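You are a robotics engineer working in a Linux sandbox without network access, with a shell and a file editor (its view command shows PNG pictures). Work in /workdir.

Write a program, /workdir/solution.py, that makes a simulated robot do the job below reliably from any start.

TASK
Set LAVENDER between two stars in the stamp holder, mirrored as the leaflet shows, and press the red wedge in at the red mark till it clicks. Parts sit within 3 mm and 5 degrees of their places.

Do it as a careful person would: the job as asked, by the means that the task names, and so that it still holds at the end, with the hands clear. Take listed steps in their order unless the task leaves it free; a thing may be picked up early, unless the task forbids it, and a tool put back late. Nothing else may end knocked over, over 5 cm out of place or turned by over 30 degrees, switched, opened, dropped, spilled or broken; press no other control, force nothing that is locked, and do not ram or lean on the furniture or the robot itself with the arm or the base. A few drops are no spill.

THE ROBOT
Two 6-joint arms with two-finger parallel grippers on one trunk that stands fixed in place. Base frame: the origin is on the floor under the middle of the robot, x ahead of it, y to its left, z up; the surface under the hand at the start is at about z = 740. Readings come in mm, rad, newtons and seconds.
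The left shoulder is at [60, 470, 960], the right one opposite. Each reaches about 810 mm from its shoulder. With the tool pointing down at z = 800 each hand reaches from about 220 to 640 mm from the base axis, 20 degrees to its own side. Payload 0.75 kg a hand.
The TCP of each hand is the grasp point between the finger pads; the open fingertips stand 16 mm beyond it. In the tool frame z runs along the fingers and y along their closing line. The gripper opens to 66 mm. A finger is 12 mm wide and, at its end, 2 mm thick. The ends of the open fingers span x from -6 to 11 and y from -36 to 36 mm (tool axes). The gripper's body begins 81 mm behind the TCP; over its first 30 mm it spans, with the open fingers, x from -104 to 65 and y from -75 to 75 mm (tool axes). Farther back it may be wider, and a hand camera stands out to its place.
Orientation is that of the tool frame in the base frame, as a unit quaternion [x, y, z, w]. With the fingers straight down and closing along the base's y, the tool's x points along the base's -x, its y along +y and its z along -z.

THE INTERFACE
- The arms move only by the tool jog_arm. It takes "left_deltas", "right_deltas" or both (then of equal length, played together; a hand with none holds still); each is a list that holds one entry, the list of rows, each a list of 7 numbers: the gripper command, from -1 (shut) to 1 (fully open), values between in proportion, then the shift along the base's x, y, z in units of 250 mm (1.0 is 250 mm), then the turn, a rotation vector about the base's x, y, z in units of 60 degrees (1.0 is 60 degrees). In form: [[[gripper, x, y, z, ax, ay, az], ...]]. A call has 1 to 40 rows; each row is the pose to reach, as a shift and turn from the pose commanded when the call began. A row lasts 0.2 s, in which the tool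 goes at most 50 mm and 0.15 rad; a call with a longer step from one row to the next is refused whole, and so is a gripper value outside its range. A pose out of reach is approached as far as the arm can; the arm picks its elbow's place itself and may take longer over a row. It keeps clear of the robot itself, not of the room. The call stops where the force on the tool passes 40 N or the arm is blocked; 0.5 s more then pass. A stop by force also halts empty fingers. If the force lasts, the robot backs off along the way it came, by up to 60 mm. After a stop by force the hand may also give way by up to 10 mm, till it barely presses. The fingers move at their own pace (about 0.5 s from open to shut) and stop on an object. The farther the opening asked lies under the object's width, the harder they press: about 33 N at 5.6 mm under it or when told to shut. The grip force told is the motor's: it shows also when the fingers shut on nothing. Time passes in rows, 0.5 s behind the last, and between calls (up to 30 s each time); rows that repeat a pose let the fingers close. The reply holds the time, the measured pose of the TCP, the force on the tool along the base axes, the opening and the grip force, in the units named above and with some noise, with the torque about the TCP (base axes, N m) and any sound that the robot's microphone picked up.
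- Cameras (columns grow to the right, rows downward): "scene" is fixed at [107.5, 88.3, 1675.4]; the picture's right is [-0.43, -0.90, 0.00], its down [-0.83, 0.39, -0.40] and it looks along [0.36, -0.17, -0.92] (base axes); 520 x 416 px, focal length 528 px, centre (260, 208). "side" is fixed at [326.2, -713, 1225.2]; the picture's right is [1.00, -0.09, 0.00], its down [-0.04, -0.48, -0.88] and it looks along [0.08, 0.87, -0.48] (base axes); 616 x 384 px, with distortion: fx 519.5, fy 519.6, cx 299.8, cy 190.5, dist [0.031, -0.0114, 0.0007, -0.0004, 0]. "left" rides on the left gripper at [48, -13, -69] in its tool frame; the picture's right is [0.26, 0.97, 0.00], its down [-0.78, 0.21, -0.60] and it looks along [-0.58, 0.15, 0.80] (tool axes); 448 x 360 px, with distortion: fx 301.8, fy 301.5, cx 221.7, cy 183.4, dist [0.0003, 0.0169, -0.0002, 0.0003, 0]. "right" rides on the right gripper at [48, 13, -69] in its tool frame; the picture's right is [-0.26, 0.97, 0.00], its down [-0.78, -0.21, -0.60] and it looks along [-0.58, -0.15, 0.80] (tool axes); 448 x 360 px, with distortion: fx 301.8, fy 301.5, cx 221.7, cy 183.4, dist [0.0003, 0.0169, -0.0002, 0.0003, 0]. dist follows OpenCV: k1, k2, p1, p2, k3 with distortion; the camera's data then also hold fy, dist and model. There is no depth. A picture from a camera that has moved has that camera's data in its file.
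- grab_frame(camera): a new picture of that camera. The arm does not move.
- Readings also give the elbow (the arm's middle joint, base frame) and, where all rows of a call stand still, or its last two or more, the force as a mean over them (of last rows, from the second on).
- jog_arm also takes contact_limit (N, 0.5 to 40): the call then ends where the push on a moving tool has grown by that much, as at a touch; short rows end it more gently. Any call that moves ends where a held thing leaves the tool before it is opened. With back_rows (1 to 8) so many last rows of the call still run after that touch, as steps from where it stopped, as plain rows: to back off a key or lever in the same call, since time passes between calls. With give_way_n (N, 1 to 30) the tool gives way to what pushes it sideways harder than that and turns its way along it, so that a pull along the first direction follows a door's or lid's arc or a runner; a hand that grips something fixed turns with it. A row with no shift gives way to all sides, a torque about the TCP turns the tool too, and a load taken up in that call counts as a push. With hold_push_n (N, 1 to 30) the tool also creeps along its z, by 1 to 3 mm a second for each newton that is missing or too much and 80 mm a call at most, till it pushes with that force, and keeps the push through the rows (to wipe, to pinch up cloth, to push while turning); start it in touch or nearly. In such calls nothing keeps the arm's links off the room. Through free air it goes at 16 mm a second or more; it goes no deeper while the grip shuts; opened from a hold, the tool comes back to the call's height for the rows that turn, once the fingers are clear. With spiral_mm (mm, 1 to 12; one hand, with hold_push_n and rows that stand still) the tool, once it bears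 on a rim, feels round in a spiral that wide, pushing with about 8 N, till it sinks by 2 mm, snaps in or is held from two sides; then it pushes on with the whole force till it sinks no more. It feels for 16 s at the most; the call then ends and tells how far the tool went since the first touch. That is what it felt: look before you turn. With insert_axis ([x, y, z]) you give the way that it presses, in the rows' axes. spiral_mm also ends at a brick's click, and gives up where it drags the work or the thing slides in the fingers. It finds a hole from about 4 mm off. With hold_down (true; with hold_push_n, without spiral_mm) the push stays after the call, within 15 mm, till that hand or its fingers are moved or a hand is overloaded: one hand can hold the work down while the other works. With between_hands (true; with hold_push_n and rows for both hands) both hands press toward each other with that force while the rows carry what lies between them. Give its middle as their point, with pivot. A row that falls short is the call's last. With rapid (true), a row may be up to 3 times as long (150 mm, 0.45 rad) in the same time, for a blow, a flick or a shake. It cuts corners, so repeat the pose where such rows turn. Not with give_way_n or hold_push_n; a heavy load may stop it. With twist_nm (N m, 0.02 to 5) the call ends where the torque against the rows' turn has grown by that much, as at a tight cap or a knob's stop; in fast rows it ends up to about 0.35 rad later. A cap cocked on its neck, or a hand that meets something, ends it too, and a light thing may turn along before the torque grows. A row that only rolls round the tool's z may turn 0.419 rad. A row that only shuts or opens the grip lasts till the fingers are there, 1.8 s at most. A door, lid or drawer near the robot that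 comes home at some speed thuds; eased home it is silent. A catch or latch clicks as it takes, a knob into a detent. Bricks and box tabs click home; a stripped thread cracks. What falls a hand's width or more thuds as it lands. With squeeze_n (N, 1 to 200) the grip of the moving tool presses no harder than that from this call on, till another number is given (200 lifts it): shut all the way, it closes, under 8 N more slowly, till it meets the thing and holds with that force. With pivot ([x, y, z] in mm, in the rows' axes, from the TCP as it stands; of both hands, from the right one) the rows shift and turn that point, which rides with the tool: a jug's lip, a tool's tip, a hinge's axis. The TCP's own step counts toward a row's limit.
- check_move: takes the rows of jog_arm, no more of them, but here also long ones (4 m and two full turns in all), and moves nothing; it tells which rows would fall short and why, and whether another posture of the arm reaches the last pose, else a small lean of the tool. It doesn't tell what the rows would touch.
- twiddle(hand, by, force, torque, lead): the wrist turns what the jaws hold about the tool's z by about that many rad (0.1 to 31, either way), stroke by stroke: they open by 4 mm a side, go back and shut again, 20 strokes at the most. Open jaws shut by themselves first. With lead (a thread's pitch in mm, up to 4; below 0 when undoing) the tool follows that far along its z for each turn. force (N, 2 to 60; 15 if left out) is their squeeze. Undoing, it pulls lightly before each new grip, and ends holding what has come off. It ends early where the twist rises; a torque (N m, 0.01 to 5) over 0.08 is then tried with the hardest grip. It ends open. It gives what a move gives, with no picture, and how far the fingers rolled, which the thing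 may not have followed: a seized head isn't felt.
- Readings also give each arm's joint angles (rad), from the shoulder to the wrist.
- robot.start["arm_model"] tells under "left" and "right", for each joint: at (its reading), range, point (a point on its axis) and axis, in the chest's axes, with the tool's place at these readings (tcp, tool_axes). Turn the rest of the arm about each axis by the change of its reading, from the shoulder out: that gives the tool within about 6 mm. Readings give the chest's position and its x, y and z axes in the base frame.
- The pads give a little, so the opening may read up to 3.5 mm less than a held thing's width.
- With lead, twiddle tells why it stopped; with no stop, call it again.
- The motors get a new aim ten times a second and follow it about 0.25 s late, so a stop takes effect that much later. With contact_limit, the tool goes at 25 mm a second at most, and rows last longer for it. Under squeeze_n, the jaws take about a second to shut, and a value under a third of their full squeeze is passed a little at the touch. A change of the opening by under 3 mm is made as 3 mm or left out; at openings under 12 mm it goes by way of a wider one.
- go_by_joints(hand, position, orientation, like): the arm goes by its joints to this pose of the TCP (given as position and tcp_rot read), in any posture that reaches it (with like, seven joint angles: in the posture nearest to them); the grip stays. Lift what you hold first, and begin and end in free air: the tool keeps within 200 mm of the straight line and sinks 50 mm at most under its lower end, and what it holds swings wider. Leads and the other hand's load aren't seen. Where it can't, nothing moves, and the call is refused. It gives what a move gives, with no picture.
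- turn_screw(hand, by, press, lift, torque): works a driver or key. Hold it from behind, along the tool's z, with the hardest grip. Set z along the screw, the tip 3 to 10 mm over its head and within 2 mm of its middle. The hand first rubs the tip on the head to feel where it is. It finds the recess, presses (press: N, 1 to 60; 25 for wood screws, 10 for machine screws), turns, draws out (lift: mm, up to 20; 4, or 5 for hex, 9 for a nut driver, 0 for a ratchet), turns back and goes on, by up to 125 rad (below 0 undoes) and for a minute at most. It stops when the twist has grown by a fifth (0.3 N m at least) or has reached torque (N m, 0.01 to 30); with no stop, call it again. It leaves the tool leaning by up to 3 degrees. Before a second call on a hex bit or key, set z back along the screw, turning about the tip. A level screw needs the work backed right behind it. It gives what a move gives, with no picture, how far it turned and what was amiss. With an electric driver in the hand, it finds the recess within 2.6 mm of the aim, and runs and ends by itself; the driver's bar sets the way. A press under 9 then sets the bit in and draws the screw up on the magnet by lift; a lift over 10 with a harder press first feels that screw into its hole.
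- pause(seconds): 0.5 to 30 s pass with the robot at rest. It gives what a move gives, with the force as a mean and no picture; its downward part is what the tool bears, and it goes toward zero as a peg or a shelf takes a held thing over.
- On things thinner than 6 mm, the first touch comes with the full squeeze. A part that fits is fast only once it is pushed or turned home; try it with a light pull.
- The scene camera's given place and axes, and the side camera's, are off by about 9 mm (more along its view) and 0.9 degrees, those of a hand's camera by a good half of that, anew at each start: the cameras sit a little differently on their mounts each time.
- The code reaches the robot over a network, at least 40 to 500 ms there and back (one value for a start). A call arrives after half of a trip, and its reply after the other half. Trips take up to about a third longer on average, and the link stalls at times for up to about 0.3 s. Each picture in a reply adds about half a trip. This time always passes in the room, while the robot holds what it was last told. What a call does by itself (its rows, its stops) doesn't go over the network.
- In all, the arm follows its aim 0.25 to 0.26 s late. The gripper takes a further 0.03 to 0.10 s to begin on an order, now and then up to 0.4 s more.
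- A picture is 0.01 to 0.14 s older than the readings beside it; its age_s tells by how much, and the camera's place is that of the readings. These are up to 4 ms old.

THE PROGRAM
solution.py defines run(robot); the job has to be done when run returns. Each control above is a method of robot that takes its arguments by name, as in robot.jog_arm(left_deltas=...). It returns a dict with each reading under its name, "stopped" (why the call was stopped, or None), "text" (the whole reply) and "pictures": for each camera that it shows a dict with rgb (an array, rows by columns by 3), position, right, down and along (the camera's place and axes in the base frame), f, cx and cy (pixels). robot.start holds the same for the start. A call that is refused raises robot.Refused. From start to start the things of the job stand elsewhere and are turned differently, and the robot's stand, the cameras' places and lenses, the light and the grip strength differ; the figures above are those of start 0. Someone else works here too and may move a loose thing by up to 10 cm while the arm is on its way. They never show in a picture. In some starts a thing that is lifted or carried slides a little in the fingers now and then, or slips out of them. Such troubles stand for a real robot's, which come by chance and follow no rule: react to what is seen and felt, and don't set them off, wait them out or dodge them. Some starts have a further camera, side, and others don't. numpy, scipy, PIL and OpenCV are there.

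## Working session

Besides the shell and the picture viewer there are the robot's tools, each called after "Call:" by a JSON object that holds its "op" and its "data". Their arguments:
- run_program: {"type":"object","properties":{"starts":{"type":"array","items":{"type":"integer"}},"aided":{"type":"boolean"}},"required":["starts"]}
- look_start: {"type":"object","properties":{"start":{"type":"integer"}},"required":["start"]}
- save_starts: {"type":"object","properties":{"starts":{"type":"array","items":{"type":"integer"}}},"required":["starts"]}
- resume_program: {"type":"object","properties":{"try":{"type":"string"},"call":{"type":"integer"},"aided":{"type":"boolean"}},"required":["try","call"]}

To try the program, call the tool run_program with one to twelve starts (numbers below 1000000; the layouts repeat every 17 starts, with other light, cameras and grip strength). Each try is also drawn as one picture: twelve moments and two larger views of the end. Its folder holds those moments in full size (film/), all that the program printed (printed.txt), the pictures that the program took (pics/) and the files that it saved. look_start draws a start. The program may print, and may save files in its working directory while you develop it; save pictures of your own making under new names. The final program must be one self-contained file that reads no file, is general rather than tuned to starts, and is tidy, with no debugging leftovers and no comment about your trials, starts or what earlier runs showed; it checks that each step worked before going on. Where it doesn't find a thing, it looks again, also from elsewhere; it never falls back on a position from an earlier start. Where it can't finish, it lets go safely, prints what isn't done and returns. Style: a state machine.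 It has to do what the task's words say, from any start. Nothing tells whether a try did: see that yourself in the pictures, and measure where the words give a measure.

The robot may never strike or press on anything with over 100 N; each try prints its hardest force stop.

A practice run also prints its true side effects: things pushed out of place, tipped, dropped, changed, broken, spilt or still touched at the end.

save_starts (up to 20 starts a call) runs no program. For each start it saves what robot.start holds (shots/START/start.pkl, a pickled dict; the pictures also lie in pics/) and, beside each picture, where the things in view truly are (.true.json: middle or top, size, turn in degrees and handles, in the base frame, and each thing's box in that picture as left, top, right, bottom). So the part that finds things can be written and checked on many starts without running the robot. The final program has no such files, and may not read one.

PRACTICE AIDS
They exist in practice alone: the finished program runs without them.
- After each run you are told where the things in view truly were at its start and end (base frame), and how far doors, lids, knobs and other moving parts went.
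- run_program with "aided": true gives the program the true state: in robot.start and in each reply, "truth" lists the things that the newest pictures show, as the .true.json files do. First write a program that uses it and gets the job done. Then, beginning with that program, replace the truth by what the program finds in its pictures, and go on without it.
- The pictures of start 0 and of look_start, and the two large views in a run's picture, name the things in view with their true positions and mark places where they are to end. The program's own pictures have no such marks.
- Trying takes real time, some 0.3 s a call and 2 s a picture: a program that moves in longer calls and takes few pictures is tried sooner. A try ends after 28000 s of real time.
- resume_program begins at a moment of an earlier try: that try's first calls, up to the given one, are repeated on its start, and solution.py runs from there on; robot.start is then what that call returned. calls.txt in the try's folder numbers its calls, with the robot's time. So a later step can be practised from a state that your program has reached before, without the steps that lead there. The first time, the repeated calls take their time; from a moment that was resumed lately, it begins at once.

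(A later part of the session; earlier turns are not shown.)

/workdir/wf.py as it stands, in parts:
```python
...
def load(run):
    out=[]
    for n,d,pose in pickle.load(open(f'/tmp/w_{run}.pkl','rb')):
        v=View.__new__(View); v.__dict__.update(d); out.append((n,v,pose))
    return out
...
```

```bash
cd /workdir; python see.py 022_start125 115 118 132 139; python - <<'EOF'
import pickle
log=pickle.load(open('/workdir/runs/022_start125/log.pkl','rb'))
for n in (119,120,121,122): print(n,log[n][0],log[n][2]['text'][:700].replace('\n',' | '))
EOF
```

```text
119 jog_arm clock: 230.8 | left_position: [577.9, 15.8, 769.0] | left_tcp_rot: [0.942, -0.123, 0.311, 0.035] | left_wrist_force: [-8.3, 8.5, 2.7] | left_ft_torque: [0.04, 0.05, 0.0] | left_width: 35.6 | left_gripper_force: 0.1 | left_joint angles: [0.813, 1.176, 0.0, 0.7, -0.482, 0.768, -2.323] | left_elbow: [266.0, 252.0, 1020.0] | right_position: [227.4, -671.3, 1049.2] | right_tcp_rot: [0.423, 0.906, -0.006, 0.012] | right_wrist_force: [0.2, 0.9, 0.1] | right_ft_torque: [0.0, -0.04, -0.03] | right_width: 66.0 | right_gripper_force: 0.1 | right_joint angles: [-0.878, -0.337, 0.0, 1.955, 0.0, 1.499, -0.005] | right_elbow: [31.9, -437.0, 1262.9] | left joints allow a turn about the tool's z of: [0.698, -5.236] | chest position: [-0.0, -0.
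120 jog_arm clock: 232.1 | left_position: [579.9, 14.9, 770.6] | left_tcp_rot: [0.94, -0.12, 0.317, 0.038] | left_wrist_force: [-2.0, 1.0, 1.3] | left_mean force: [-2.46, 2.4, 1.6] | left_ft_torque: [0.04, 0.02, 0.02] | left_width: 23.8 | left_gripper_force: 33.1 | left_joint angles: [0.813, 1.178, 0.0, 0.7, -0.492, 0.757, -2.309] | left_elbow: [266.0, 252.0, 1020.0] | right_position: [227.4, -671.3, 1049.2] | right_tcp_rot: [0.423, 0.906, -0.006, 0.012] | right_wrist_force: [0.5, 0.2, -0.2] | right_mean force: [-0.22, 0.13, 0.17] | right_ft_torque: [0.01, 0.03, -0.04] | right_width: 66.0 | right_gripper_force: 0.0 | right_joint angles: [-0.878, -0.337, 0.0, 1.955, 0.0, 1.499, -0.005] | right_elbow: [31.9, -437.0, 1262.9] | left joints allo
121 jog_arm clock: 233.4 | left_position: [579.0, 16.6, 769.5] | left_tcp_rot: [0.942, -0.118, 0.313, 0.034] | left_wrist_force: [-8.6, 9.0, 2.4] | left_mean force: [-6.76, 7.02, 2.29] | left_ft_torque: [-0.03, -0.05, -0.01] | left_width: 38.0 | left_gripper_force: 0.0 | left_joint angles: [0.813, 1.178, 0.0, 0.698, -0.49, 0.768, -2.309] | left_elbow: [266.0, 252.0, 1020.0] | right_position: [227.4, -671.3, 1049.2] | right_tcp_rot: [0.423, 0.906, -0.006, 0.012] | right_wrist_force: [0.1, 0.4, 0.4] | right_mean force: [-0.18, -0.18, -0.08] | right_ft_torque: [0.01, -0.04, 0.0] | right_width: 66.0 | right_gripper_force: 0.1 | right_joint angles: [-0.878, -0.337, 0.0, 1.955, 0.0, 1.499, -0.005] | right_elbow: [31.9, -437.0, 1262.9] | left join
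122 jog_arm clock: 235.2 | left_position: [579.4, 16.8, 794.9] | left_tcp_rot: [0.942, -0.119, 0.312, 0.032] | left_wrist_force: [10.4, -11.2, -2.9] | left_ft_torque: [0.08, 0.04, -0.02] | left_width: 38.0 | left_gripper_force: 0.1 | left_joint angles: [0.813, 1.134, 0.0, 0.696, -0.469, 0.813, -2.342] | left_elbow: [264.1, 254.0, 1032.9] | right_position: [227.4, -671.3, 1049.2] | right_tcp_rot: [0.423, 0.906, -0.006, 0.012] | right_wrist_force: [0.0, -1.4, 0.7] | right_ft_torque: [-0.03, 0.01, -0.01] | right_width: 66.0 | right_gripper_force: 0.0 | right_joint angles: [-0.878, -0.337, 0.0, 1.955, 0.0, 1.499, -0.005] | right_elbow: [31.9, -437.0, 1262.9] | left joints allow a turn about the tool's z of: [0.698, -5.411] | chest position: [
```

View /workdir/v/a.png

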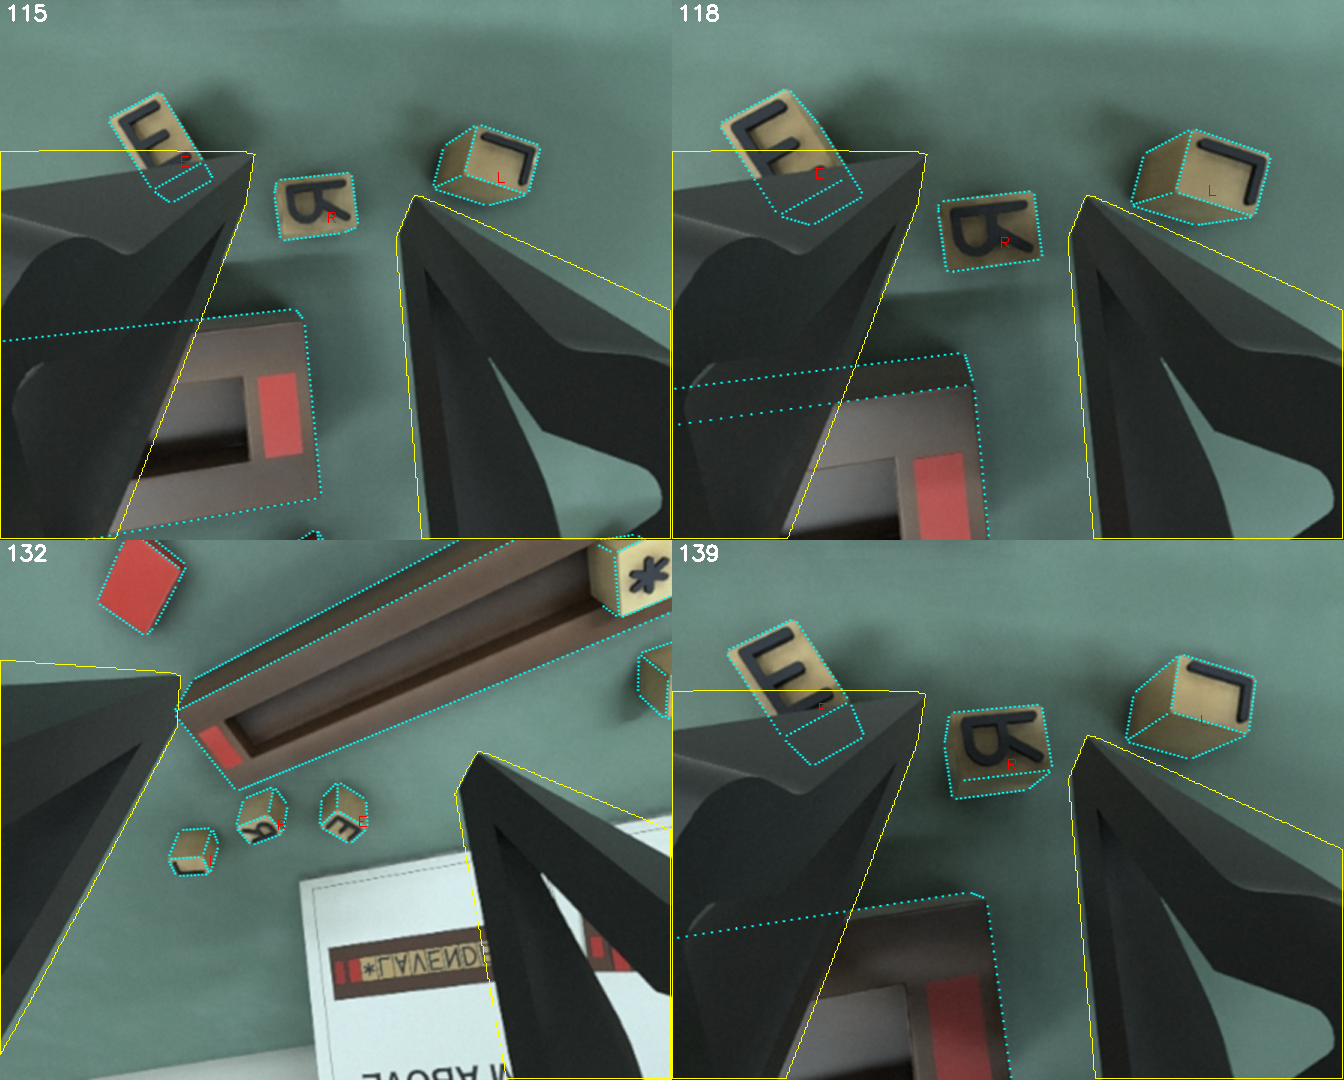

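```bash
cd /workdir && cat build.sh && wc -l src/*.py solution.py && grep -n "dbg\|show(\|traceback\|rel(" src/p*.py
```

```text
#!/bin/bash
# build.sh [job file] : dev build with harness
cd /workdir/src; cat p1_base.py p2_arm.py p3_vision.py p4_world.py p5_plan.py "$@" harness.py > ../solution.py
    83 src/harness.py
   245 src/p1_base.py
   151 src/p2_arm.py
   401 src/p3_vision.py
   538 src/p4_world.py
   285 src/p5_plan.py
   548 src/p6_job.py
    77 src/x1.py
    92 src/x2.py
    19 src/x3.py
  2251 solution.py
  4690 total
src/p4_world.py:313:        view.supports = {found.body: found.support() for found in edges if found.expected >= 8}  # dbg
src/p4_world.py:467:        first = best  # dbg
src/p4_world.py:476:        dbg('   held', 'first', np.round(first[:2], 2), 'best', np.round([*best[:2], slide_between(body.seat, best[2])], 2))
src/p4_world.py:490:        dbg('   row', body.letter, round(score, 2), 'at', round(body.seat[0, 3] + x, 1), y)
src/p4_world.py:505:        dbg('   wedge', np.round([support, agreement, view.share(head > 0, RED), red_around], 2), apply(inv(self.holder.pose) @ wedge.pose, (0, 0, 17)))
src/p6_job.py:38:            dbg('STATE', state.name, len(self.robot.log))
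src/p6_job.py:42:                dbg('SETBACK', setback if isinstance(setback, Setback) else traceback.format_exc())
src/p6_job.py:197:        show(world)
src/p6_job.py:209:                dbg('MOVE', self.move.body.letter, self.move.body.position.round(), self.move.grasp.arm.hand, self.move.grasp.pitch, 'cost', round(self.move.cost, 1), 'spare', spare, 'to', self.move.target[:3, 3].round())
src/p6_job.py:249:        dbg('   pull', arm.hand, grip[:3, 3].round(), grip[:3, 2].round(2), shift)
src/p6_job.py:287:        dbg('   pick miss', step_between(arm.tool(), tool())[:3])
src/p6_job.py:290:            dbg('   width', arm.width, grasp.width)
src/p6_job.py:319:        dbg('   grab', arm.hand, apply(inv(world.holder.pose), apply(tool, PAD_MIDDLE)), tool[:3, 2], tool[:3, 1])
src/p6_job.py:360:        dbg('   set down miss', step_between(target, arm.tool() @ body.seat) * [1, 1, 1, 57, 57, 57])
src/p6_job.py:396:        dbg('   ', rel(world, body))
src/p6_job.py:402:        dbg('   ', rel(world, body))
src/p6_job.py:407:            dbg('   again', rel(world, body))
src/p6_job.py:410:        dbg('   wall', rel(world, body))
src/p6_job.py:412:        dbg('   in', round(depth, 1), rel(world, body))
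src/p6_job.py:413:        h0 = world.holder.pose  # dbg
src/p6_job.py:416:            dbg('SETBACK (local) not in')
src/p6_job.py:425:            dbg('   slid', rel(world, body))
src/p6_job.py:429:            dbg('   eased', rel(world, body))
src/p6_job.py:433:        dbg('   holder moved', step_between(h0, world.holder.pose) * [1, 1, 1, 57, 57, 57])
src/p6_job.py:459:        dbg('   inspected', len(world.row), 'views', len(views), 'strays', [apply(inv(world.holder.pose), p).round() for p in strays])
src/p6_job.py:494:        dbg('   touch', arm.hand, len(self.robot.log), miss() @ world.holder.pose[:3, :3], arm.reply[arm.hand + '_wrist_force'])
src/p6_job.py:498:                dbg('   press', force, miss() @ world.holder.pose[:3, :3], arm.reply[arm.hand + '_wrist_force'], arm.clicked)
src/p6_job.py:543:        world.scan()  # dbg
```

```bash
cd /workdir && cat src/p1_base.py src/p2_arm.py
```

```text
"""Sets LAVENDER between two stars in the stamp holder and locks the row with the red wedge.

The scene camera gives a rough map. Every picture of a hand camera then refines, in one Kalman filter,
the places of the things and the errors of the arm. A small planner chooses hand and grasp, if need be
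by way of the table, and a state machine carries the plan out and checks every step.

Lengths are in mm, angles in rad, poses are 4 x 4 matrices in the base frame.
"""
import contextlib
import copy
import enum
import functools
import itertools
import math
import re

import cv2
import numpy as np
from numpy.linalg import inv, norm
from scipy.spatial.transform import Rotation

DEG = math.pi / 180
HANDS = ("left", "right")

# ---------------------------------------------------------------- the things of the job

TABLE_Z = 740.0
WALL_X = 850.0
STAND_EDGE_X, STAND_Z = 200.0, 858.0
WORK_AREA = ((235.0, -560.0), (820.0, 660.0))
BLOCK_HALF = (8.0, 11.0, 13.0)
WEDGE_HALF = (6.0, 11.0, 17.0)
WEDGE_TAPER = (2.0, 10.0)
HOLDER_HALF = (105.0, 24.8, 17.0)
RIM_Z = TABLE_Z + 2 * HOLDER_HALF[2]
LETTER_HEIGHT = 2.0
SLOT_HALF_LENGTH = 87.0
SLOT_HALF_WIDTH = 11.65
SLOT_DEPTH = 12.0
MARK_X = 96.0
LEAFLET_HALF_WIDTH = 210.0
LEAFLET_HEIGHT = 265.0
LEAFLET_LEAN = 24 * DEG

# From the plain end of the holder to the red mark: a stamp reads backwards.
ROW = "*" + "LAVENDER"[::-1] + "*"
SAME_WHEN_TURNED = ("*", "N")


def arc(x, y, rx, ry):
    """The left half of an ellipse, from its top to its bottom."""
    return [(x - rx * math.sin(a), y + ry * math.cos(a)) for a in np.linspace(0, math.pi, 9)]


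# The mirrored letters as strokes on a block's top, seen from above.
BOWL = [(4.4, -7.7), (4.4, 7.7), *arc(0, 3.5, 4.8, 4.2), (4.4, -0.7)]
STROKES = {
    "*": [[(-x, -y), (x, y)] for x, y in ((0, 4.8), (4.2, 2.4), (4.2, -2.4))],
    "A": [[(-4.8, -7.7), (0, 7.7), (4.8, -7.7)], [(-3.2, -2.5), (3.2, -2.5)]],
    "D": [[(4.6, -7.7), (4.6, 7.7), *arc(1.5, 0, 6.3, 7.7), (4.6, -7.7)]],
    "E": [[(-4.8, 7.7), (4.8, 7.7), (4.8, -7.7), (-4.8, -7.7)], [(4.8, 0), (-2.8, 0)]],
    "L": [[(4.8, 7.7), (4.8, -7.7), (-4.8, -7.7)]],
    "M": [[(-4.8, -7.7), (-4.8, 7.7), (0, -2), (4.8, 7.7), (4.8, -7.7)]],
    "N": [[(-4.8, 7.7), (-4.8, -7.7), (4.8, 7.7), (4.8, -7.7)]],
    "P": [BOWL],
    "R": [BOWL, [(0.3, -0.7), (-4.8, -7.7)]],
    "T": [[(-4.8, 7.7), (4.8, 7.7)], [(0, 7.7), (0, -7.7)]],
    "V": [[(-4.8, 7.7), (0, -7.7), (4.8, 7.7)]],
}

# ---------------------------------------------------------------- poses


def rot_x(a):
    return np.array([[1, 0, 0], [0, math.cos(a), -math.sin(a)], [0, math.sin(a), math.cos(a)]])


def rot_y(a):
    return np.array([[math.cos(a), 0, math.sin(a)], [0, 1, 0], [-math.sin(a), 0, math.cos(a)]])


def rot_z(a):
    return np.array([[math.cos(a), -math.sin(a), 0], [math.sin(a), math.cos(a), 0], [0, 0, 1]])


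def frame(rotation=np.eye(3), position=(0, 0, 0)):
    pose = np.eye(4)
    pose[:3, :3], pose[:3, 3] = rotation, position
    return pose


def apply(pose, points):
    return np.asarray(points) @ pose[:3, :3].T + pose[:3, 3]


def shifted(pose, shift):
    return frame(pose[:3, :3], pose[:3, 3] + shift)


def raised(pose, height):
    return shifted(pose, (0, 0, height))


def nudged(pose, step):
    """The pose shifted by step[:3] and turned about its own origin by the rotation vector step[3:]."""
    turn = cv2.Rodrigues(np.array(step[3:], float))[0]
    return frame(turn @ pose[:3, :3], pose[:3, 3] + step[:3])


def step_between(start, end):
    """The step that nudges start onto end."""
    turn = Rotation.from_matrix(end[:3, :3] @ start[:3, :3].T).as_rotvec()
    return np.r_[end[:3, 3] - start[:3, 3], turn]


def slopes(function, values, delta=1e-5):
    """How the pose function(values) moves with each value, as a 6 x n matrix."""
    here = function(values)
    columns = []
    for change in np.eye(len(values)) * delta:
        there = function(values + change)
        turn = there[:3, :3] @ here[:3, :3].T
        columns.append([*(there[:3, 3] - here[:3, 3]), turn[2, 1], turn[0, 2], turn[1, 0]])
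    return np.array(columns).T / delta


def grid(*axes):
    return np.array(list(itertools.product(*axes)), float)


# ---------------------------------------------------------------- the arms' kinematics

SHOULDER = {"left": np.array([60.0, 470.0, 960.0]), "right": np.array([60.0, -470.0, 960.0])}
UPPER_ARM = np.array([59.55, 0.0, 300.0])
FOREARM = 300.0
WRIST_TO_TCP = 199.75
REACH = 601.0
JOINT_RANGE = np.array([[-2.0, -1.0, 0.42, -1.7, 0.3, -2.95], [2.0, 1.19, 2.6, 1.7, 2.13, 2.95]])
COMMAND_RANGE = np.array([[-2.5, -1.5, 0.33, -3.0, 0.1, -3.03], [2.5, 1.21, 3.0, 3.0, 2.18, 3.03]])


def joint_frames(hand, q):
    """The turns of upper arm, forearm and tool, and the places of elbow and wrist."""
    upper = rot_z(q[0]) @ rot_y(q[1])
    fore = upper @ rot_y(q[2])
    elbow = SHOULDER[hand] + upper @ UPPER_ARM
    return upper, fore, fore @ rot_z(q[3]) @ rot_y(q[4]) @ rot_z(q[5]), elbow, elbow + FOREARM * fore[:, 2]


def forward(hand, q):
    _, _, tool, _, wrist = joint_frames(hand, q)
    return frame(tool, wrist + WRIST_TO_TCP * tool[:, 2])


def wrist_offset(hand, tool):
    return tool[:3, 3] - WRIST_TO_TCP * tool[:3, 2] - SHOULDER[hand]


def inverse(hand, tool):
    """The joint angles for a tool pose; for one out of reach, those of the stretched arm."""
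    x, y, z = wrist_offset(hand, tool)
    upper, bend = math.hypot(UPPER_ARM[0], UPPER_ARM[2]), math.atan2(UPPER_ARM[0], UPPER_ARM[2])
    cosine = (x * x + y * y + z * z - upper ** 2 - FOREARM ** 2) / (2 * upper * FOREARM)
    fold = math.acos(min(max(cosine, -1.0), 0.9995))
    waist = math.atan2(y, x)
    shoulder = math.atan2(math.hypot(x, y), z) - bend - math.atan2(FOREARM * math.sin(fold),
                                                                   upper + FOREARM * math.cos(fold))
    rest = (rot_z(waist) @ rot_y(shoulder + fold + bend)).T @ tool[:3, :3]
    return np.array([waist, shoulder, fold + bend, math.atan2(rest[1, 2], rest[0, 2]),
                     math.acos(min(max(rest[2, 2], -1.0), 1.0)), math.atan2(rest[2, 1], -rest[2, 0])])


def loads(hand, q):
    """Roughly the torque (N m) that the arm's own weight puts on each joint."""
    upper, fore, tool, elbow, wrist = joint_frames(hand, q)
    shoulder = SHOULDER[hand]
    masses = [(0.8, (shoulder + elbow) / 2), (1.0, (elbow + wrist) / 2), (0.9, wrist + 90 * tool[:, 2])]
    joints = [(upper[:, 1], shoulder, masses), (upper[:, 1], elbow, masses[1:]),
              (fore[:, 2], wrist, masses[2:]), ((fore @ rot_z(q[3]))[:, 1], wrist, masses[2:])]
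    torques = [sum(0.00981 * m * (a[1] * (c[0] - p[0]) - a[0] * (c[1] - p[1])) for m, c in borne)
               for a, p, borne in joints]
    return np.array([0.0, *torques, 0.0])


# An arm's errors: joint offsets, give under load, place of the shoulder, and a rest that holds near one posture.
ERROR_SPREAD = np.r_[[0.04] * 6, 0.004, 0.008, 0.03, 0.03, [5.0] * 3, [0.01] * 3, [0.6] * 3, [0.003] * 3]
LOCAL_ERRORS = slice(16, 22)
USUAL_LOAD = np.array([0.0, 8.0, 3.8, 0.0, 0.0, 0.0])


def joint_errors(hand, q, errors):
    return errors[:6] + (loads(hand, q) - USUAL_LOAD) * np.r_[0, errors[6:10], 0]


def shoulder_error(hand, errors):
    return nudged(frame(position=SHOULDER[hand]), errors[10:16]) @ frame(position=-SHOULDER[hand])


def true_tool(hand, q, errors):
    """Where the tool truly is when the joints read q."""
    bent = forward(hand, q + joint_errors(hand, q, errors))
    return nudged(shoulder_error(hand, errors) @ bent, errors[LOCAL_ERRORS])


def joint_readings(hand, tool, errors):
    """What the joints read when the tool truly has this pose."""
    q = bent = inverse(hand, inv(shoulder_error(hand, errors)) @ nudged(tool, -errors[LOCAL_ERRORS]))
    for _ in range(2):
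        q = bent - joint_errors(hand, q, errors)
    return q


# ---------------------------------------------------------------- the gripper, in the tool frame

FINGERTIP = 16.0
PAD_MIDDLE = np.array([1.5, 0.0, FINGERTIP])
FULL_OPENING = 66.0
LEFT_CAMERA = frame(Rotation.from_matrix(np.transpose([[0.25631, 0.96659, 0.00041], [-0.77545, 0.20588, -0.5969],
                                                       [-0.57704, 0.15267, 0.80232]])).as_matrix(),
                    (47.735, -12.668, -70.28))
CAMERA_MOUNT = {"left": LEFT_CAMERA, "right": np.diag([1, -1, 1, 1]) @ LEFT_CAMERA @ np.diag([-1, 1, 1, 1])}

# The outline of a finger as its hand's camera sees it; y counts outward from the pad.
FINGER_OUTLINE = np.array([[[8.04, 2.85, 13.96], [15.0, 17.05, -19.75]],
                           [[4.12, 0.0, 15.73], [-1.87, -0.03, 15.6]],
                           [[-3.25, 0.25, 12.38], [-17.03, 4.07, -26.42]]])

GRIPPER_BODY = np.vstack([
    grid(np.linspace(-30, 38, 5), np.linspace(-75, 75, 11), (-81, -105)),
    grid((46, 67), (-26, -13, 0, 13, 26), (-69, -80, -92)),
    grid((-104, -82, -60), (-22, 0, 22), (-106,)),
    grid((-119,), (-22, 0, 22), (-125, -147)),
    grid((-45, 0, 45), (-45, 0, 45), (-150, -210))])


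@functools.lru_cache
def finger_points(opening):
    points = []
    for back in (0, 4, 9, 15, 22, 30, 40, 55, 75):
        inner, outer = opening / 2 + 0.08 * back, opening / 2 + 2.5 + 0.4 * min(back, 50)
        points.append(grid(np.linspace(-4 - 0.33 * back, 8 + 0.3 * back, 3), (-outer, -inner, inner, outer),
                           (FINGERTIP - back,)))
    return np.vstack(points)


# ---------------------------------------------------------------- moving an arm


class Setback(Exception):
    """A step didn't go as planned."""


class Arm:
    """Brings the true tool to a pose, against the arm's errors, its sag and its joints' friction."""

    SAG = np.array([0.0, -0.145, -0.132, -0.8, -0.5, 0.0]) * DEG
    FRICTION = np.array([0.26, 0.28, 0.12, 0.11, 0.08, 0.22]) * DEG
    FRICTION_PER_LOAD = np.array([0.0, 0.052, 0.036, 0.0, 0.0, 0.0]) * DEG
    GIVE_TO_FORCE = 1.4
    STILL = 0.02 * DEG

    def __init__(self, robot, hand, errors):
        self.robot, self.hand, self.errors = robot, hand, errors
        self.mount, self.mount_known = CAMERA_MOUNT[hand], False
        self.opening = FULL_OPENING
        self.lag_bias = np.zeros((2, 6))
        self.shunned = []
        self.clicked = self.surveyed = False
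        self.note(robot.start)
        self.guess_command()

    def note(self, reply):
        self.reply = reply
        self.clicked |= bool(re.search("heard:.*(snap|click)", reply.get("text", "")))
        turn = Rotation.from_quat(reply[self.hand + "_tcp_rot"]).as_matrix()
        self.joints = inverse(self.hand, frame(turn, reply[self.hand + "_position"]))
        self.width = reply[self.hand + "_width"]

    def guess_command(self):
        self.command, self.command_known = self.joints + self.lags(self.joints).mean(0), False

    def anchor_command(self):
        """Jogs are relative, so after a stop the commanded pose is set anew. The arm must be in free air."""
        pose = forward(self.hand, self.command)
        self.note(self.robot.go_by_joints(hand=self.hand, position=pose[:3, 3].tolist(),
                                          orientation=Rotation.from_matrix(pose[:3, :3]).as_quat().tolist()))
        self.command_known = True

    def tool(self):
        return true_tool(self.hand, self.joints, self.errors)

    def joints_for(self, tool):
        return joint_readings(self.hand, tool, self.errors)

    def reaches(self, tool, spare=0.0):
        """The joint angles for this pose, or None where the arm can't take it with so many mm to spare."""
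        if norm(wrist_offset(self.hand, tool) - self.errors[10:13]) > REACH - spare:
            return None
        q, margin = self.joints_for(tool), spare * np.array([0.01, 0.006, 0.018, 0.01, 0.006, 0.02])
        if spare and any(abs(q - posture).max() < 0.12 for posture in self.shunned):
            return None
        return q if (JOINT_RANGE[0] + margin < q).all() and (q < JOINT_RANGE[1] - margin).all() else None

    def lags(self, q, extra_load=0.0):
        """How far the command leads each joint that has come to q falling (row 0) or rising (row 1)."""
        load = loads(self.hand, q) + extra_load
        band = self.FRICTION + self.FRICTION_PER_LOAD * abs(load)
        return self.SAG * load + np.array([-band, band]) + self.lag_bias

    def commands_for(self, path):
        """The commands that lead the joints through these angles; a joint with nothing to do keeps its own."""
        at, commands = self.joints, [self.command]
        for q in path:
            falling, rising = q + self.lags(q)
            up, down = q > at + self.STILL, q < at - self.STILL
            commands.append(np.select([up, down], [rising, falling], np.clip(commands[-1], falling, rising)))
            at = np.where(up | down, q, at)
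        return np.clip(commands, *COMMAND_RANGE)

    def learn_lags(self, before):
        """Corrects the lags from where the joints have come to rest after a slow move in free air."""
        miss = np.clip(self.command - self.joints - self.lags(self.joints), -0.4 * DEG, 0.4 * DEG)
        falling = np.where(self.joints < before - 0.003, miss[0], np.minimum(miss[0], 0))
        rising = np.where(self.joints > before + 0.003, miss[1], np.maximum(miss[1], 0))
        self.lag_bias += np.array([[0.3, 0.1], [0.1, 0.3]]) @ [falling, rising]

    def send(self, commands, **options):
        """Runs through these joint commands, a row each."""
        grip = self.opening / (FULL_OPENING / 2) - 1
        for first in range(0, len(commands), 22):
            part, start = commands[first:first + 22], forward(self.hand, self.command)
            steps = [step_between(start, forward(self.hand, q)) for q in part]
            rows = [[grip, *map(float, step[:3] / 250), *map(float, step[3:] / (60 * DEG))] for step in steps]
            self.note(self.robot.jog_arm(**{self.hand + "_deltas": [rows]}, **options))
            self.command = part[-1]
            if self.reply["stopped"] or "out of reach" in self.reply["text"]:
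                self.guess_command()
                if not self.reply["stopped"]:
                    self.shunned.append(commands[-1])
                raise Setback(f"the {self.hand} arm was stopped: {self.reply['stopped'] or 'out of reach'}")

    def follow(self, path, pace=0.9):
        """Moves through a list of joint angles; pace is a share of the top speed."""
        def durations(points):
            poses = [forward(self.hand, q) for q in points]
            steps = np.array([step_between(a, b) for a, b in zip(poses, poses[1:])])
            return np.maximum(norm(steps[:, :3], axis=1) / 42, norm(steps[:, 3:], axis=1) / 0.125) + 1e-9

        dense = np.vstack([np.linspace(a, b, 13)[1:] for a, b in zip([self.joints, *path], path)])
        commands = self.commands_for(dense)
        time = np.cumsum([0, *np.maximum(durations([self.joints, *dense]) / pace, durations(commands))])
        rows = math.ceil(time[-1])
        moments = np.cumsum([0.5] + [1.0] * (rows - 1) + [0.5, 0.0]) * time[-1] / rows
        self.send(np.column_stack([np.interp(moments, time, angles) for angles in commands.T]))

    def move(self, *tools, pace=0.3):
        """Moves the true tool through poses nearby, in straight lines."""
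        path = []
        for start, end in zip([self.tool(), *tools], tools):
            step = step_between(start, end)
            legs = math.ceil(norm(step[:3]) / 20 + 1e-6)
            path += [self.joints_for(nudged(start, step * (leg + 1) / legs)) for leg in range(legs)]
        self.follow(path, pace)

    def approach(self, tool, tolerance=math.inf):
        """Moves to a pose in free air, and once more if the readings put the tool further off than the tolerance."""
        for _ in range(2):
            before = self.joints
            self.move(tool, pace=0.15)
            self.learn_lags(before)
            if norm(step_between(self.tool(), tool)[:3]) < tolerance:
                break

    def push_down(self, force, shift=(0, 0, 0)):
        """Leads the joints so far that the tool, which rests on something, bears straight down with this force."""
        torques = self.GIVE_TO_FORCE * force / 1000 * slopes(functools.partial(forward, self.hand), self.joints)[2]
        falling, rising = self.joints_for(shifted(self.tool(), shift)) + self.lags(self.joints, torques)
        goal = np.select([torques < -0.2, torques > 0.2], [rising, falling], np.clip(self.command, falling, rising))
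        self.send([*np.linspace(self.command, np.clip(goal, *COMMAND_RANGE), 5)[1:]])

    def set_opening(self, opening):
        self.opening = opening
        self.send([self.command] * 2)

    def picture(self):
        """A picture of the hand's camera, taken at rest, with the fingers masked."""
        self.note(self.robot.pause(seconds=0.5))
        view = View(self.robot.grab_frame(camera=self.hand)["pictures"][self.hand])
        view.pose = self.mount
        points = finger_points(self.width)
        for side in (1, -1):
            view.covered |= view.silhouette(points[points[:, 1] * side >= 0])
        view.pose = self.tool() @ self.mount
        return view
```

```bash
cd /workdir && cat src/p3_vision.py
```

```text
# ---------------------------------------------------------------- pictures

TABLE, WOOD, BROWN, RED, DARK, WHITE = range(6)
# What a material may look like, in shade or in glare, and what may be seen next to it.
LOOKS = {WOOD: (WOOD, WHITE), RED: (RED, BROWN), BROWN: (BROWN, WOOD, RED, DARK, WHITE)}
BESIDE = {WOOD: (TABLE, BROWN, RED), RED: (TABLE, WOOD, BROWN, DARK, WHITE), BROWN: (TABLE,)}


def sample(image, pixels, mode=cv2.INTER_LINEAR):
    return cv2.remap(image, np.ascontiguousarray(pixels, np.float32), None, mode, borderMode=cv2.BORDER_REPLICATE)


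def square(size):
    return np.ones((size, size), np.uint8)


class View:
    """A picture with its camera's pose, and each pixel sorted by its colour relative to the green table's."""

    def __init__(self, picture):
        self.rgb = picture["rgb"].astype(np.float32)
        self.size = np.array(self.rgb.shape[1::-1])
        axes = np.column_stack([picture["right"], picture["down"], picture["along"]])
        self.pose = frame(Rotation.from_matrix(axes).as_matrix(), picture["position"])
        self.focal = np.array([picture["f"], picture.get("fy", picture["f"])], float)
        self.centre = np.array([picture["cx"], picture["cy"]], float)
        self.distortion = np.array(picture.get("dist", np.zeros(5)), float)

        smooth = cv2.GaussianBlur(self.rgb, (0, 0), 0.8) + 4
        red, blue = (np.log(smooth[..., channel] / smooth[..., 1]) for channel in (0, 2))
        light = smooth.mean(2)
        green = (red < 0) & (blue < 0) & (red + blue < -0.15) & (light > 45)
        if not green.any():
            green = light > 0
        level = np.median(light[green])
        red, blue, self.light = red - np.median(red[green]), blue - np.median(blue[green]), light / level
        warm = (red - blue > np.where(self.light > 1.05, 0.17, 0.24)) & (red > 0.12)
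        self.labels = np.select(
            [red + 1.2 * blue > 0.62, warm & ((red + 0.7 * blue > 0.23) | (self.light < 0.42)), warm,
             (red < 0.09) & (abs(blue) < 0.07) & (self.light > 0.33), self.light > 0.95],
            [RED, BROWN, WOOD, TABLE, WHITE], DARK).astype(np.uint8)
        self.surely_wood = (self.labels == WOOD) & (red - blue > 0.27)
        self.covered = np.zeros_like(self.labels)
        r, g, b = self.rgb.transpose(2, 0, 1) * (130 / level)
        self.colours = np.dstack([(r + 2 * g + b) / 4, 2 * (r - g), 1.2 * (g - b)]).astype(np.float32)

    @property
    def eye(self):
        return self.pose[:3, 3]

    def local(self, points):
        return (points - self.eye) @ self.pose[:3, :3]

    def pixels(self, local):
        flat = local[..., :2] / np.maximum(local[..., 2:], 1)
        x, y = flat[..., :1], flat[..., 1:]
        r2 = np.minimum(x * x + y * y, 2)
        k1, k2, p1, p2, k3 = self.distortion
        skew = np.concatenate([2 * p1 * x * y + p2 * (r2 + 2 * x * x), 2 * p2 * x * y + p1 * (r2 + 2 * y * y)], -1)
        return (flat * (1 + r2 * (k1 + r2 * (k2 + r2 * k3))) + skew) * self.focal + self.centre

    def project(self, points):
        return self.pixels(self.local(points))

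    def shows(self, points, margin=4):
        pixels = self.project(points)
        inside = (self.local(points)[:, 2] > 20) & (pixels > margin).all(1) & (pixels < self.size - margin).all(1)
        return inside & (sample(self.covered, pixels[None], cv2.INTER_NEAREST)[0] == 0)

    def on_plane(self, pixels, z):
        """Where the rays through these pixels meet the height z."""
        pixels = np.atleast_2d(pixels).astype(float)
        rays = np.c_[(pixels - self.centre) / self.focal, np.ones(len(pixels))]
        for _ in range(3):
            rays[:, :2] += (pixels - self.pixels(rays)) / self.focal
        rays = rays @ self.pose[:3, :3].T
        return self.eye + rays * (z - self.eye[2]) / np.minimum(rays[:, 2:], -1e-3)

    def scale(self, point):
        """Pixels per mm at a point."""
        return self.focal[0] / max(self.local(point)[2], 1)

    def gradients(self, points, normals):
        """How far each point's pixel moves along its normal per mm that the point moves along x, y and z."""
        local = self.local(points)
        flat = normals * self.focal / local[:, 2:]
        return np.c_[flat, -(flat * local[:, :2]).sum(1) / local[:, 2]] @ self.pose[:3, :3].T

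    def share(self, mask, *labels):
        return np.isin(self.labels[mask], labels).mean() if mask.any() else 0.0

    def silhouette(self, points):
        """The mask of the convex hull of these points, as far as it lies before the camera."""
        mask, local = np.zeros(self.labels.shape, np.uint8), self.local(points)
        ahead = local[:, 2] > 15
        if not ahead.any():
            return mask
        cuts = [a + (b - a) * (a[2] - 15) / (a[2] - b[2]) for a in local[ahead] for b in local[~ahead]]
        pixels = self.pixels(np.vstack([local[ahead], *cuts]))
        return cv2.fillConvexPoly(mask, cv2.convexHull(np.round(pixels * 8).astype(np.int32)), 1, shift=3)

    def patches(self, mask):
        """The patches of a mask that lie on the work area."""
        mask = cv2.morphologyEx(mask.astype(np.uint8), cv2.MORPH_OPEN, square(3))
        outlines = cv2.findContours(mask, cv2.RETR_LIST, cv2.CHAIN_APPROX_SIMPLE)[0]
        blobs = [Blob(self, outline) for outline in outlines if cv2.contourArea(outline, True) < -20]
        return [blob for blob in blobs if (WORK_AREA[0] < blob.place()[:2]).all()
                and (blob.place()[:2] < WORK_AREA[1]).all() and blob.area() > 150
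                and self.eye[2] - TABLE_Z > 0.35 * norm(self.eye - blob.place())]

    def islands(self):
        """The blocks and wedges that are seen whole, with the table all round them."""
        found = self.patches((self.labels != TABLE) | (cv2.dilate(self.covered, square(3)) > 0))
        return [blob for blob in found if 280 < blob.area() < 1700 and blob.fill > 0.85 and blob.material
                and (blob.hull > 0).all() and (blob.hull < self.size - 1).all()]


class Blob:
    """The convex hull of a patch of a picture."""

    def __init__(self, view, outline):
        self.view, self.hull = view, cv2.convexHull(outline)[:, 0]
        self.fill = cv2.contourArea(outline) / cv2.contourArea(self.hull)
        self.mask = cv2.fillConvexPoly(np.zeros(view.labels.shape, np.uint8), self.hull, 1)
        rows, columns = np.nonzero(self.mask)
        self.count, self.middle = len(rows), np.array([columns.mean(), rows.mean()])
        shares = np.bincount(view.labels[rows, columns], minlength=6) / self.count
        self.material = RED if shares[RED] > 0.3 else WOOD if shares[WOOD] > 0.15 else None

    def on_table(self):
        """The share of the blob's surroundings that is table."""
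        return self.view.share(cv2.dilate(self.mask, square(9)) > cv2.dilate(self.mask, square(5)), TABLE)

    def place(self):
        return self.view.on_plane(self.middle, TABLE_Z + 13)[0]

    def area(self):
        return self.count / self.view.scale(self.place()) ** 2


# ---------------------------------------------------------------- things and their edges

# The ways a box can rest, by the side that is up; the first is upright, the last upside down.
RESTS = [np.eye(3), rot_y(90 * DEG), rot_y(-90 * DEG), rot_x(90 * DEG), rot_x(-90 * DEG), rot_x(180 * DEG)]
CORNERS = grid((-1, 1), (-1, 1), (-1, 1))


def prism_edges(half, taper=None):
    """A box's edges as (start, end, normal, normal); a taper (inset, length) thins its lower end along x."""
    x, y, z = half
    right = [(x - taper[0], -z), (x, taper[1] - z), (x, z)] if taper else [(x, -z), (x, z)]
    ring = np.array([(x, 0, z) for x, z in right] + [(-x, 0, z) for x, z in right[::-1]])
    sides = np.cross((0, 1, 0), np.roll(ring, -1, 0) - ring)
    sides /= norm(sides, axis=1, keepdims=True)
    ends = np.array([(0, -1.0, 0), (0, 1.0, 0)])
    across = [(*(corner + y * ends), sides[i - 1], sides[i]) for i, corner in enumerate(ring)]
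    around = [(ring[i - 1] + y * end, ring[i] + y * end, sides[i - 1], end) for i in range(len(ring)) for end in ends]
    return np.array(across + around)


SHAPES = {WOOD: prism_edges(BLOCK_HALF), RED: prism_edges(WEDGE_HALF, WEDGE_TAPER), BROWN: prism_edges(HOLDER_HALF)}


class Body:
    """A letter block, the wedge or the holder."""

    def __init__(self, material, position):
        self.material, self.shape = material, SHAPES[material]
        self.half = self.shape[:, 0].max(0)
        self.pose = self.resting(np.eye(3), position)
        self.arm = self.seat = None
        self.grasp_pitch = 0.0
        self.seen_from = []
        self.forget()

    def forget(self):
        self.posed, self.letter, self.certainty, self.letter_end_seen = False, None, 0.0, 0.0

    @property
    def position(self):
        return self.pose[:3, 3]

    @property
    def upright(self):
        return self.posed and self.pose[2, 2] > 0.9

    @property
    def understood(self):
        """Whether it is known how the thing rests and, for an upright block, what its letter is."""
        if self.material == WOOD and not self.upright:
            return self.posed and self.letter_end_seen > 0
        return self.posed and self.certainty > (0.1 if self.material == WOOD else 0.2)

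    def extent(self):
        """Half the size of a box that surely holds the thing."""
        return self.half + (0, 0, LETTER_HEIGHT * (self.material == WOOD)) if self.posed else np.full(3, 15.0)

    def corners(self):
        return apply(self.pose, CORNERS * self.half)

    def resting(self, rotation, position):
        """The pose of standing on the table, so turned, at this x and y."""
        on_letter = self.material == WOOD and rotation[2, 2] < -0.9
        return frame(rotation, (*position[:2], TABLE_Z + abs(rotation[2]) @ self.half + on_letter * LETTER_HEIGHT))

    def hides(self, eye, points):
        """Which points lie behind the body, seen from the eye."""
        to_body = inv(self.pose)
        start = apply(to_body, eye)
        way = apply(to_body, points) - start + 1e-9
        near, far = (-self.half - 0.8 - start) / way, (self.half + 0.8 - start) / way
        enter, leave = np.minimum(near, far).max(1), np.maximum(near, far).min(1)
        return (enter < leave) & (enter < 1) & (leave > 0)

    def distances(self, points):
        """How far each point lies outside the body, raised letter included; below zero inside."""
        grown = (0, 0, LETTER_HEIGHT / 2 * (self.material == WOOD))
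        half = self.half + grown if self.posed else np.full(3, 18.0)
        beyond = abs(apply(inv(self.pose), points) - grown) - half
        return norm(np.maximum(beyond, 0), axis=1) + np.minimum(beyond.max(1), 0)

    def edge_points(self, view):
        """Points along the edges that face the camera: place, direction, way into the body, whether on the outline."""
        eye, found = apply(inv(self.pose), view.eye), []
        for edge in self.shape:
            middle, way, normals = edge[:2].mean(0), edge[1] - edge[0], edge[2:]
            facing = normals @ (eye - middle) / norm(eye - middle)
            outline, length = facing.min() <= 0, norm(way)
            if facing.max() <= 0 or not (outline or (facing.min() > 0.12 and normals[0] @ normals[1] < 0.9)):
                continue
            count = int(min(1 + math.dist(*view.project(apply(self.pose, edge[:2]))) / 3, length / 2 + 8))
            inward = -normals[facing.argmin()] if outline else -normals.sum(0)
            found += [[*(edge[0] + way * i / (count + 1)), *(way / length), *inward, outline]
                      for i in range(1, count + 1)]
        found = np.array(found).reshape(-1, 10)
        return found[:, :3], found[:, 3:6], found[:, 6:9], found[:, 9] > 0


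def find_steps(view, pixels, normals, reach, accept):
    """Searches along each normal for the strongest step in colour between two accepted labels.

    Returns the offset of the step in pixels and its strength, which is zero where there is none.
    """
    offsets = np.arange(-math.ceil(reach) - 3, math.ceil(reach) + 3.01, 0.5)
    line = pixels[:, None] + offsets[:, None] * normals[:, None]
    across = normals[:, None, ::-1] * (1, -1)
    colours = sum(sample(view.colours, line + side * across) for side in (-1, 0, 1)) / 3
    labels = sample(view.labels, line, cv2.INTER_NEAREST)
    contrast = norm(colours[:, 8:-4] + colours[:, 7:-5] - colours[:, 4:-8] - colours[:, 5:-7], axis=2) / 3
    before, here, after = contrast[:, :-2], contrast[:, 1:-1], contrast[:, 2:]
    usable = (here >= before) & (here > after) & (here > 5) & accept(labels[:, 2:-12], labels[:, 12:-2])
    usable &= sample(view.covered, line, cv2.INTER_NEAREST)[:, 7:-7] == 0
    offsets = offsets[7:-7]
    best = (here * usable * np.exp(-0.5 * (offsets / reach) ** 2)).argmax(1)
    pick = np.arange(len(best)), best
    bend = np.minimum(before[pick] - 2 * here[pick] + after[pick], -1e-6)
    return offsets[best] + np.clip(0.25 * (before[pick] - after[pick]) / bend, -0.5, 0.5), here[pick] * usable[pick]


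class Edges:
    """The edges of one body as found in a picture, within reach (pixels) of where they are expected."""

    def __init__(self, view, body, others, reach):
        self.view, self.body, self.reach = view, body, reach
        points, directions, inward, outline = body.edge_points(view)
        world, turn = apply(body.pose, points), body.pose[:3, :3]
        pixels = view.project(world)
        tangents = view.project(world + 0.1 * directions @ turn.T) - pixels
        normals = tangents[:, ::-1] * (1, -1) / (norm(tangents, axis=1, keepdims=True) + 1e-9)
        normals *= -np.sign(((view.project(world + 0.1 * inward @ turn.T) - pixels) * normals).sum(1))[:, None]
        seen = view.shows(world)
        far = view.eye + 3 * (world - 1.5 * inward @ turn.T - view.eye)
        for other in others:
            if other is not body and seen.any():
                seen &= ~other.hides(view.eye, world)
                if other.material == body.material:
                    seen &= ~(outline & other.hides(view.eye, far))
        self.points, self.normals, self.outline = points[seen], normals[seen], outline[seen]
        self.pixels, self.weights, self.expected = pixels[seen], np.zeros(seen.sum()), 0
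        if seen.any():
            self.search()

    def search(self):
        looks, behind = LOOKS[self.body.material], BESIDE[self.body.material]
        if self.body.arm:
            looks += (BROWN,)  # in the gripper's shade

        def accept(inside, outside):
            beyond = np.where(self.outline[:, None], np.isin(outside, behind) & (inside != outside),
                              np.isin(outside, looks))
            return np.isin(inside, looks) & beyond
        background = sample(self.view.labels, (self.pixels + 3 * self.normals)[None], cv2.INTER_NEAREST)[0]
        self.expected = (self.outline & np.isin(background, (*behind, self.body.material))).sum()
        offsets, strength = find_steps(self.view, self.pixels, self.normals, self.reach, accept)
        self.pixels = self.pixels + (offsets + 0.2 * self.outline)[:, None] * self.normals
        self.weights = np.minimum(strength / 20, 1) * np.where(self.outline, 1, 0.5)

    def misses(self):
        return ((self.view.project(apply(self.body.pose, self.points)) - self.pixels) * self.normals).sum(1)

    def support(self, tolerance=1.3):
        """The share of the expected outline that is found where the body is thought to be."""
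        return ((self.weights > 0) & self.outline & (abs(self.misses()) < tolerance)).sum() / max(self.expected, 8)

    def agreement(self):
        """Like support, but stricter and for all edges."""
        return ((self.weights > 0) * np.exp(-0.5 * (self.misses() / 0.6) ** 2)).sum() / max(len(self.points), 8)

    def equations(self):
        """The misses, their weights, and their slopes by a step of the body and by a step of the camera."""
        world, misses = apply(self.body.pose, self.points), self.misses()
        gradients = self.view.gradients(world, self.normals)
        weights = (self.weights / max(0.7, 0.2 * self.reach) / (1 + (misses / (0.35 * self.reach)) ** 2)) ** 2
        return (misses, weights, np.c_[gradients, np.cross(world - self.body.position, gradients)],
                -np.c_[gradients, np.cross(world - self.view.eye, gradients)])


def narrowing(reach):
    """Search distances in pixels, from this one down to the finest."""
    return [max(2.0, reach * 0.6 ** i) for i in range(max(0, math.ceil(math.log(reach / 2, 1 / 0.6))) + 2)]


def fit_body(view, body, others, spread, reach, axes=np.eye(3)):
    """Moves a body onto its edges in a picture; spread is the prior doubt of shift and turn along these axes."""
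    start, basis = body.pose, np.kron(np.eye(2), axes) * spread
    x = np.zeros(6)
    for distance in narrowing(reach):
        edges = Edges(view, body, others, distance)
        for _ in range(2):
            misses, weights, by_body, _ = edges.equations()
            by_x = by_body @ basis
            x -= np.linalg.solve(by_x.T * weights @ by_x + np.eye(6), by_x.T * weights @ misses + x)
            body.pose = nudged(start, basis @ x)
    return edges.support()


def fit_mount(view, hand, opening):
    """Finds from the fingers' outline how the camera sits on the gripper; None if they aren't seen clearly."""
    lines = [np.linspace(*line, count) for line, count in zip(FINGER_OUTLINE, (24, 8, 24))]
    points = np.vstack([(line + (0, opening / 2, 0)) * (1, side, 1) for side in (1, -1) for line in lines])
    directions = np.vstack([np.gradient(line, axis=0) * (1, side, 1) for side in (1, -1) for line in lines])
    middles = np.c_[np.ones(len(points)), np.sign(points[:, 1]) * (opening / 2 + 3), np.full(len(points), 4)]
    spread, best = np.r_[[3.5] * 3, [0.005] * 3], (0.6, None)
    view.labels, view.covered = np.where(view.light < 0.68, DARK, TABLE).astype(np.uint8), 0 * view.covered
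    for x in np.c_[grid((0, -1.2, 1.2), (0, -1.2, 1.2), (0,)), np.zeros((9, 3))]:
        for reach in narrowing(24):
            view.pose = nudged(CAMERA_MOUNT[hand], spread * x)
            pixels = view.project(points)
            normals = (view.project(points + directions) - pixels)[:, ::-1] * (1, -1)
            normals /= norm(normals, axis=1, keepdims=True)
            normals *= np.sign(((pixels - view.project(middles)) * normals).sum(1))[:, None]
            offsets, strength = find_steps(view, pixels, normals, reach,
                                           lambda inside, outside: (inside == DARK) & (outside == TABLE))
            found = (strength > 8) & view.shows(points)
            weights = found / (0.3 * reach * (1 + (offsets / (0.35 * reach)) ** 2)) ** 2
            gradients = view.gradients(points, normals)
            by_x = np.c_[gradients, np.cross(points - view.eye, gradients)] * spread
            x = x - np.linalg.solve(by_x.T * weights @ by_x + np.eye(6), by_x.T * weights @ offsets + x)
        score = (found & (abs(offsets) < 0.6)).sum() / view.shows(points).sum()
        if score > best[0]:
            best = (score, nudged(CAMERA_MOUNT[hand], spread * x))
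    return best[1]


# ---------------------------------------------------------------- reading letters

LETTER_GRID = np.dstack(np.meshgrid(np.arange(-7.25, 7.3, 0.25), np.arange(-10.25, 10.3, 0.25)))


def draw_letter(strokes):
    image = np.zeros(LETTER_GRID.shape[:2], np.float32)
    for stroke in strokes:
        for a, b in zip(np.array(stroke), np.array(stroke[1:])):
            t = np.clip((LETTER_GRID - a) @ (b - a) / ((b - a) @ (b - a)), 0, 1)
            image = np.maximum(image, np.clip(5.1 - 4 * norm(LETTER_GRID - a - t[..., None] * (b - a), axis=2), 0, 1))
    return image.astype(np.float32)


LETTERS = {(letter, turned): draw_letter([np.array(stroke) * (-1 if turned else 1) for stroke in strokes])
           for letter, strokes in STROKES.items() for turned in (False, True)
           if not (turned and letter in SAME_WHEN_TURNED)}


def match_letters(view, pose, slack=1.0, keys=LETTERS):
    """How well each letter, as it is or turned by half, matches the top of a block; also where it lies on it."""
    pad = round(slack * 4)
    flat = np.dstack(np.meshgrid(*((np.arange(n + 2 * pad) - (n - 1) / 2 - pad) / 4 for n in LETTER_GRID.shape[1::-1])))
    points = apply(pose, np.dstack([flat, np.full(flat.shape[:2], BLOCK_HALF[2] + LETTER_HEIGHT / 2)]))
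    darkness = -np.log(sample(view.rgb[..., 0], view.project(points)) + 10)
    eye = apply(inv(pose), view.eye) - (0, 0, BLOCK_HALF[2])
    lean = 4 * LETTER_HEIGHT * eye[:2] / max(eye[2], 0.3 * norm(eye))
    matches = {}
    for key in keys:
        layers = [cv2.warpAffine(LETTERS[key], np.c_[np.eye(2), lean * height], LETTER_GRID.shape[1::-1])
                  for height in (-0.5, 0, 0.5)]
        template = cv2.GaussianBlur(np.max(layers, 0), (0, 0), 1 + 2.5 / view.scale(pose[:3, 3]))
        _, score, _, place = cv2.minMaxLoc(cv2.matchTemplate(darkness, template, cv2.TM_CCOEFF_NORMED))
        matches[key] = (score, (np.array(place) - pad) / 4)
    return matches
```

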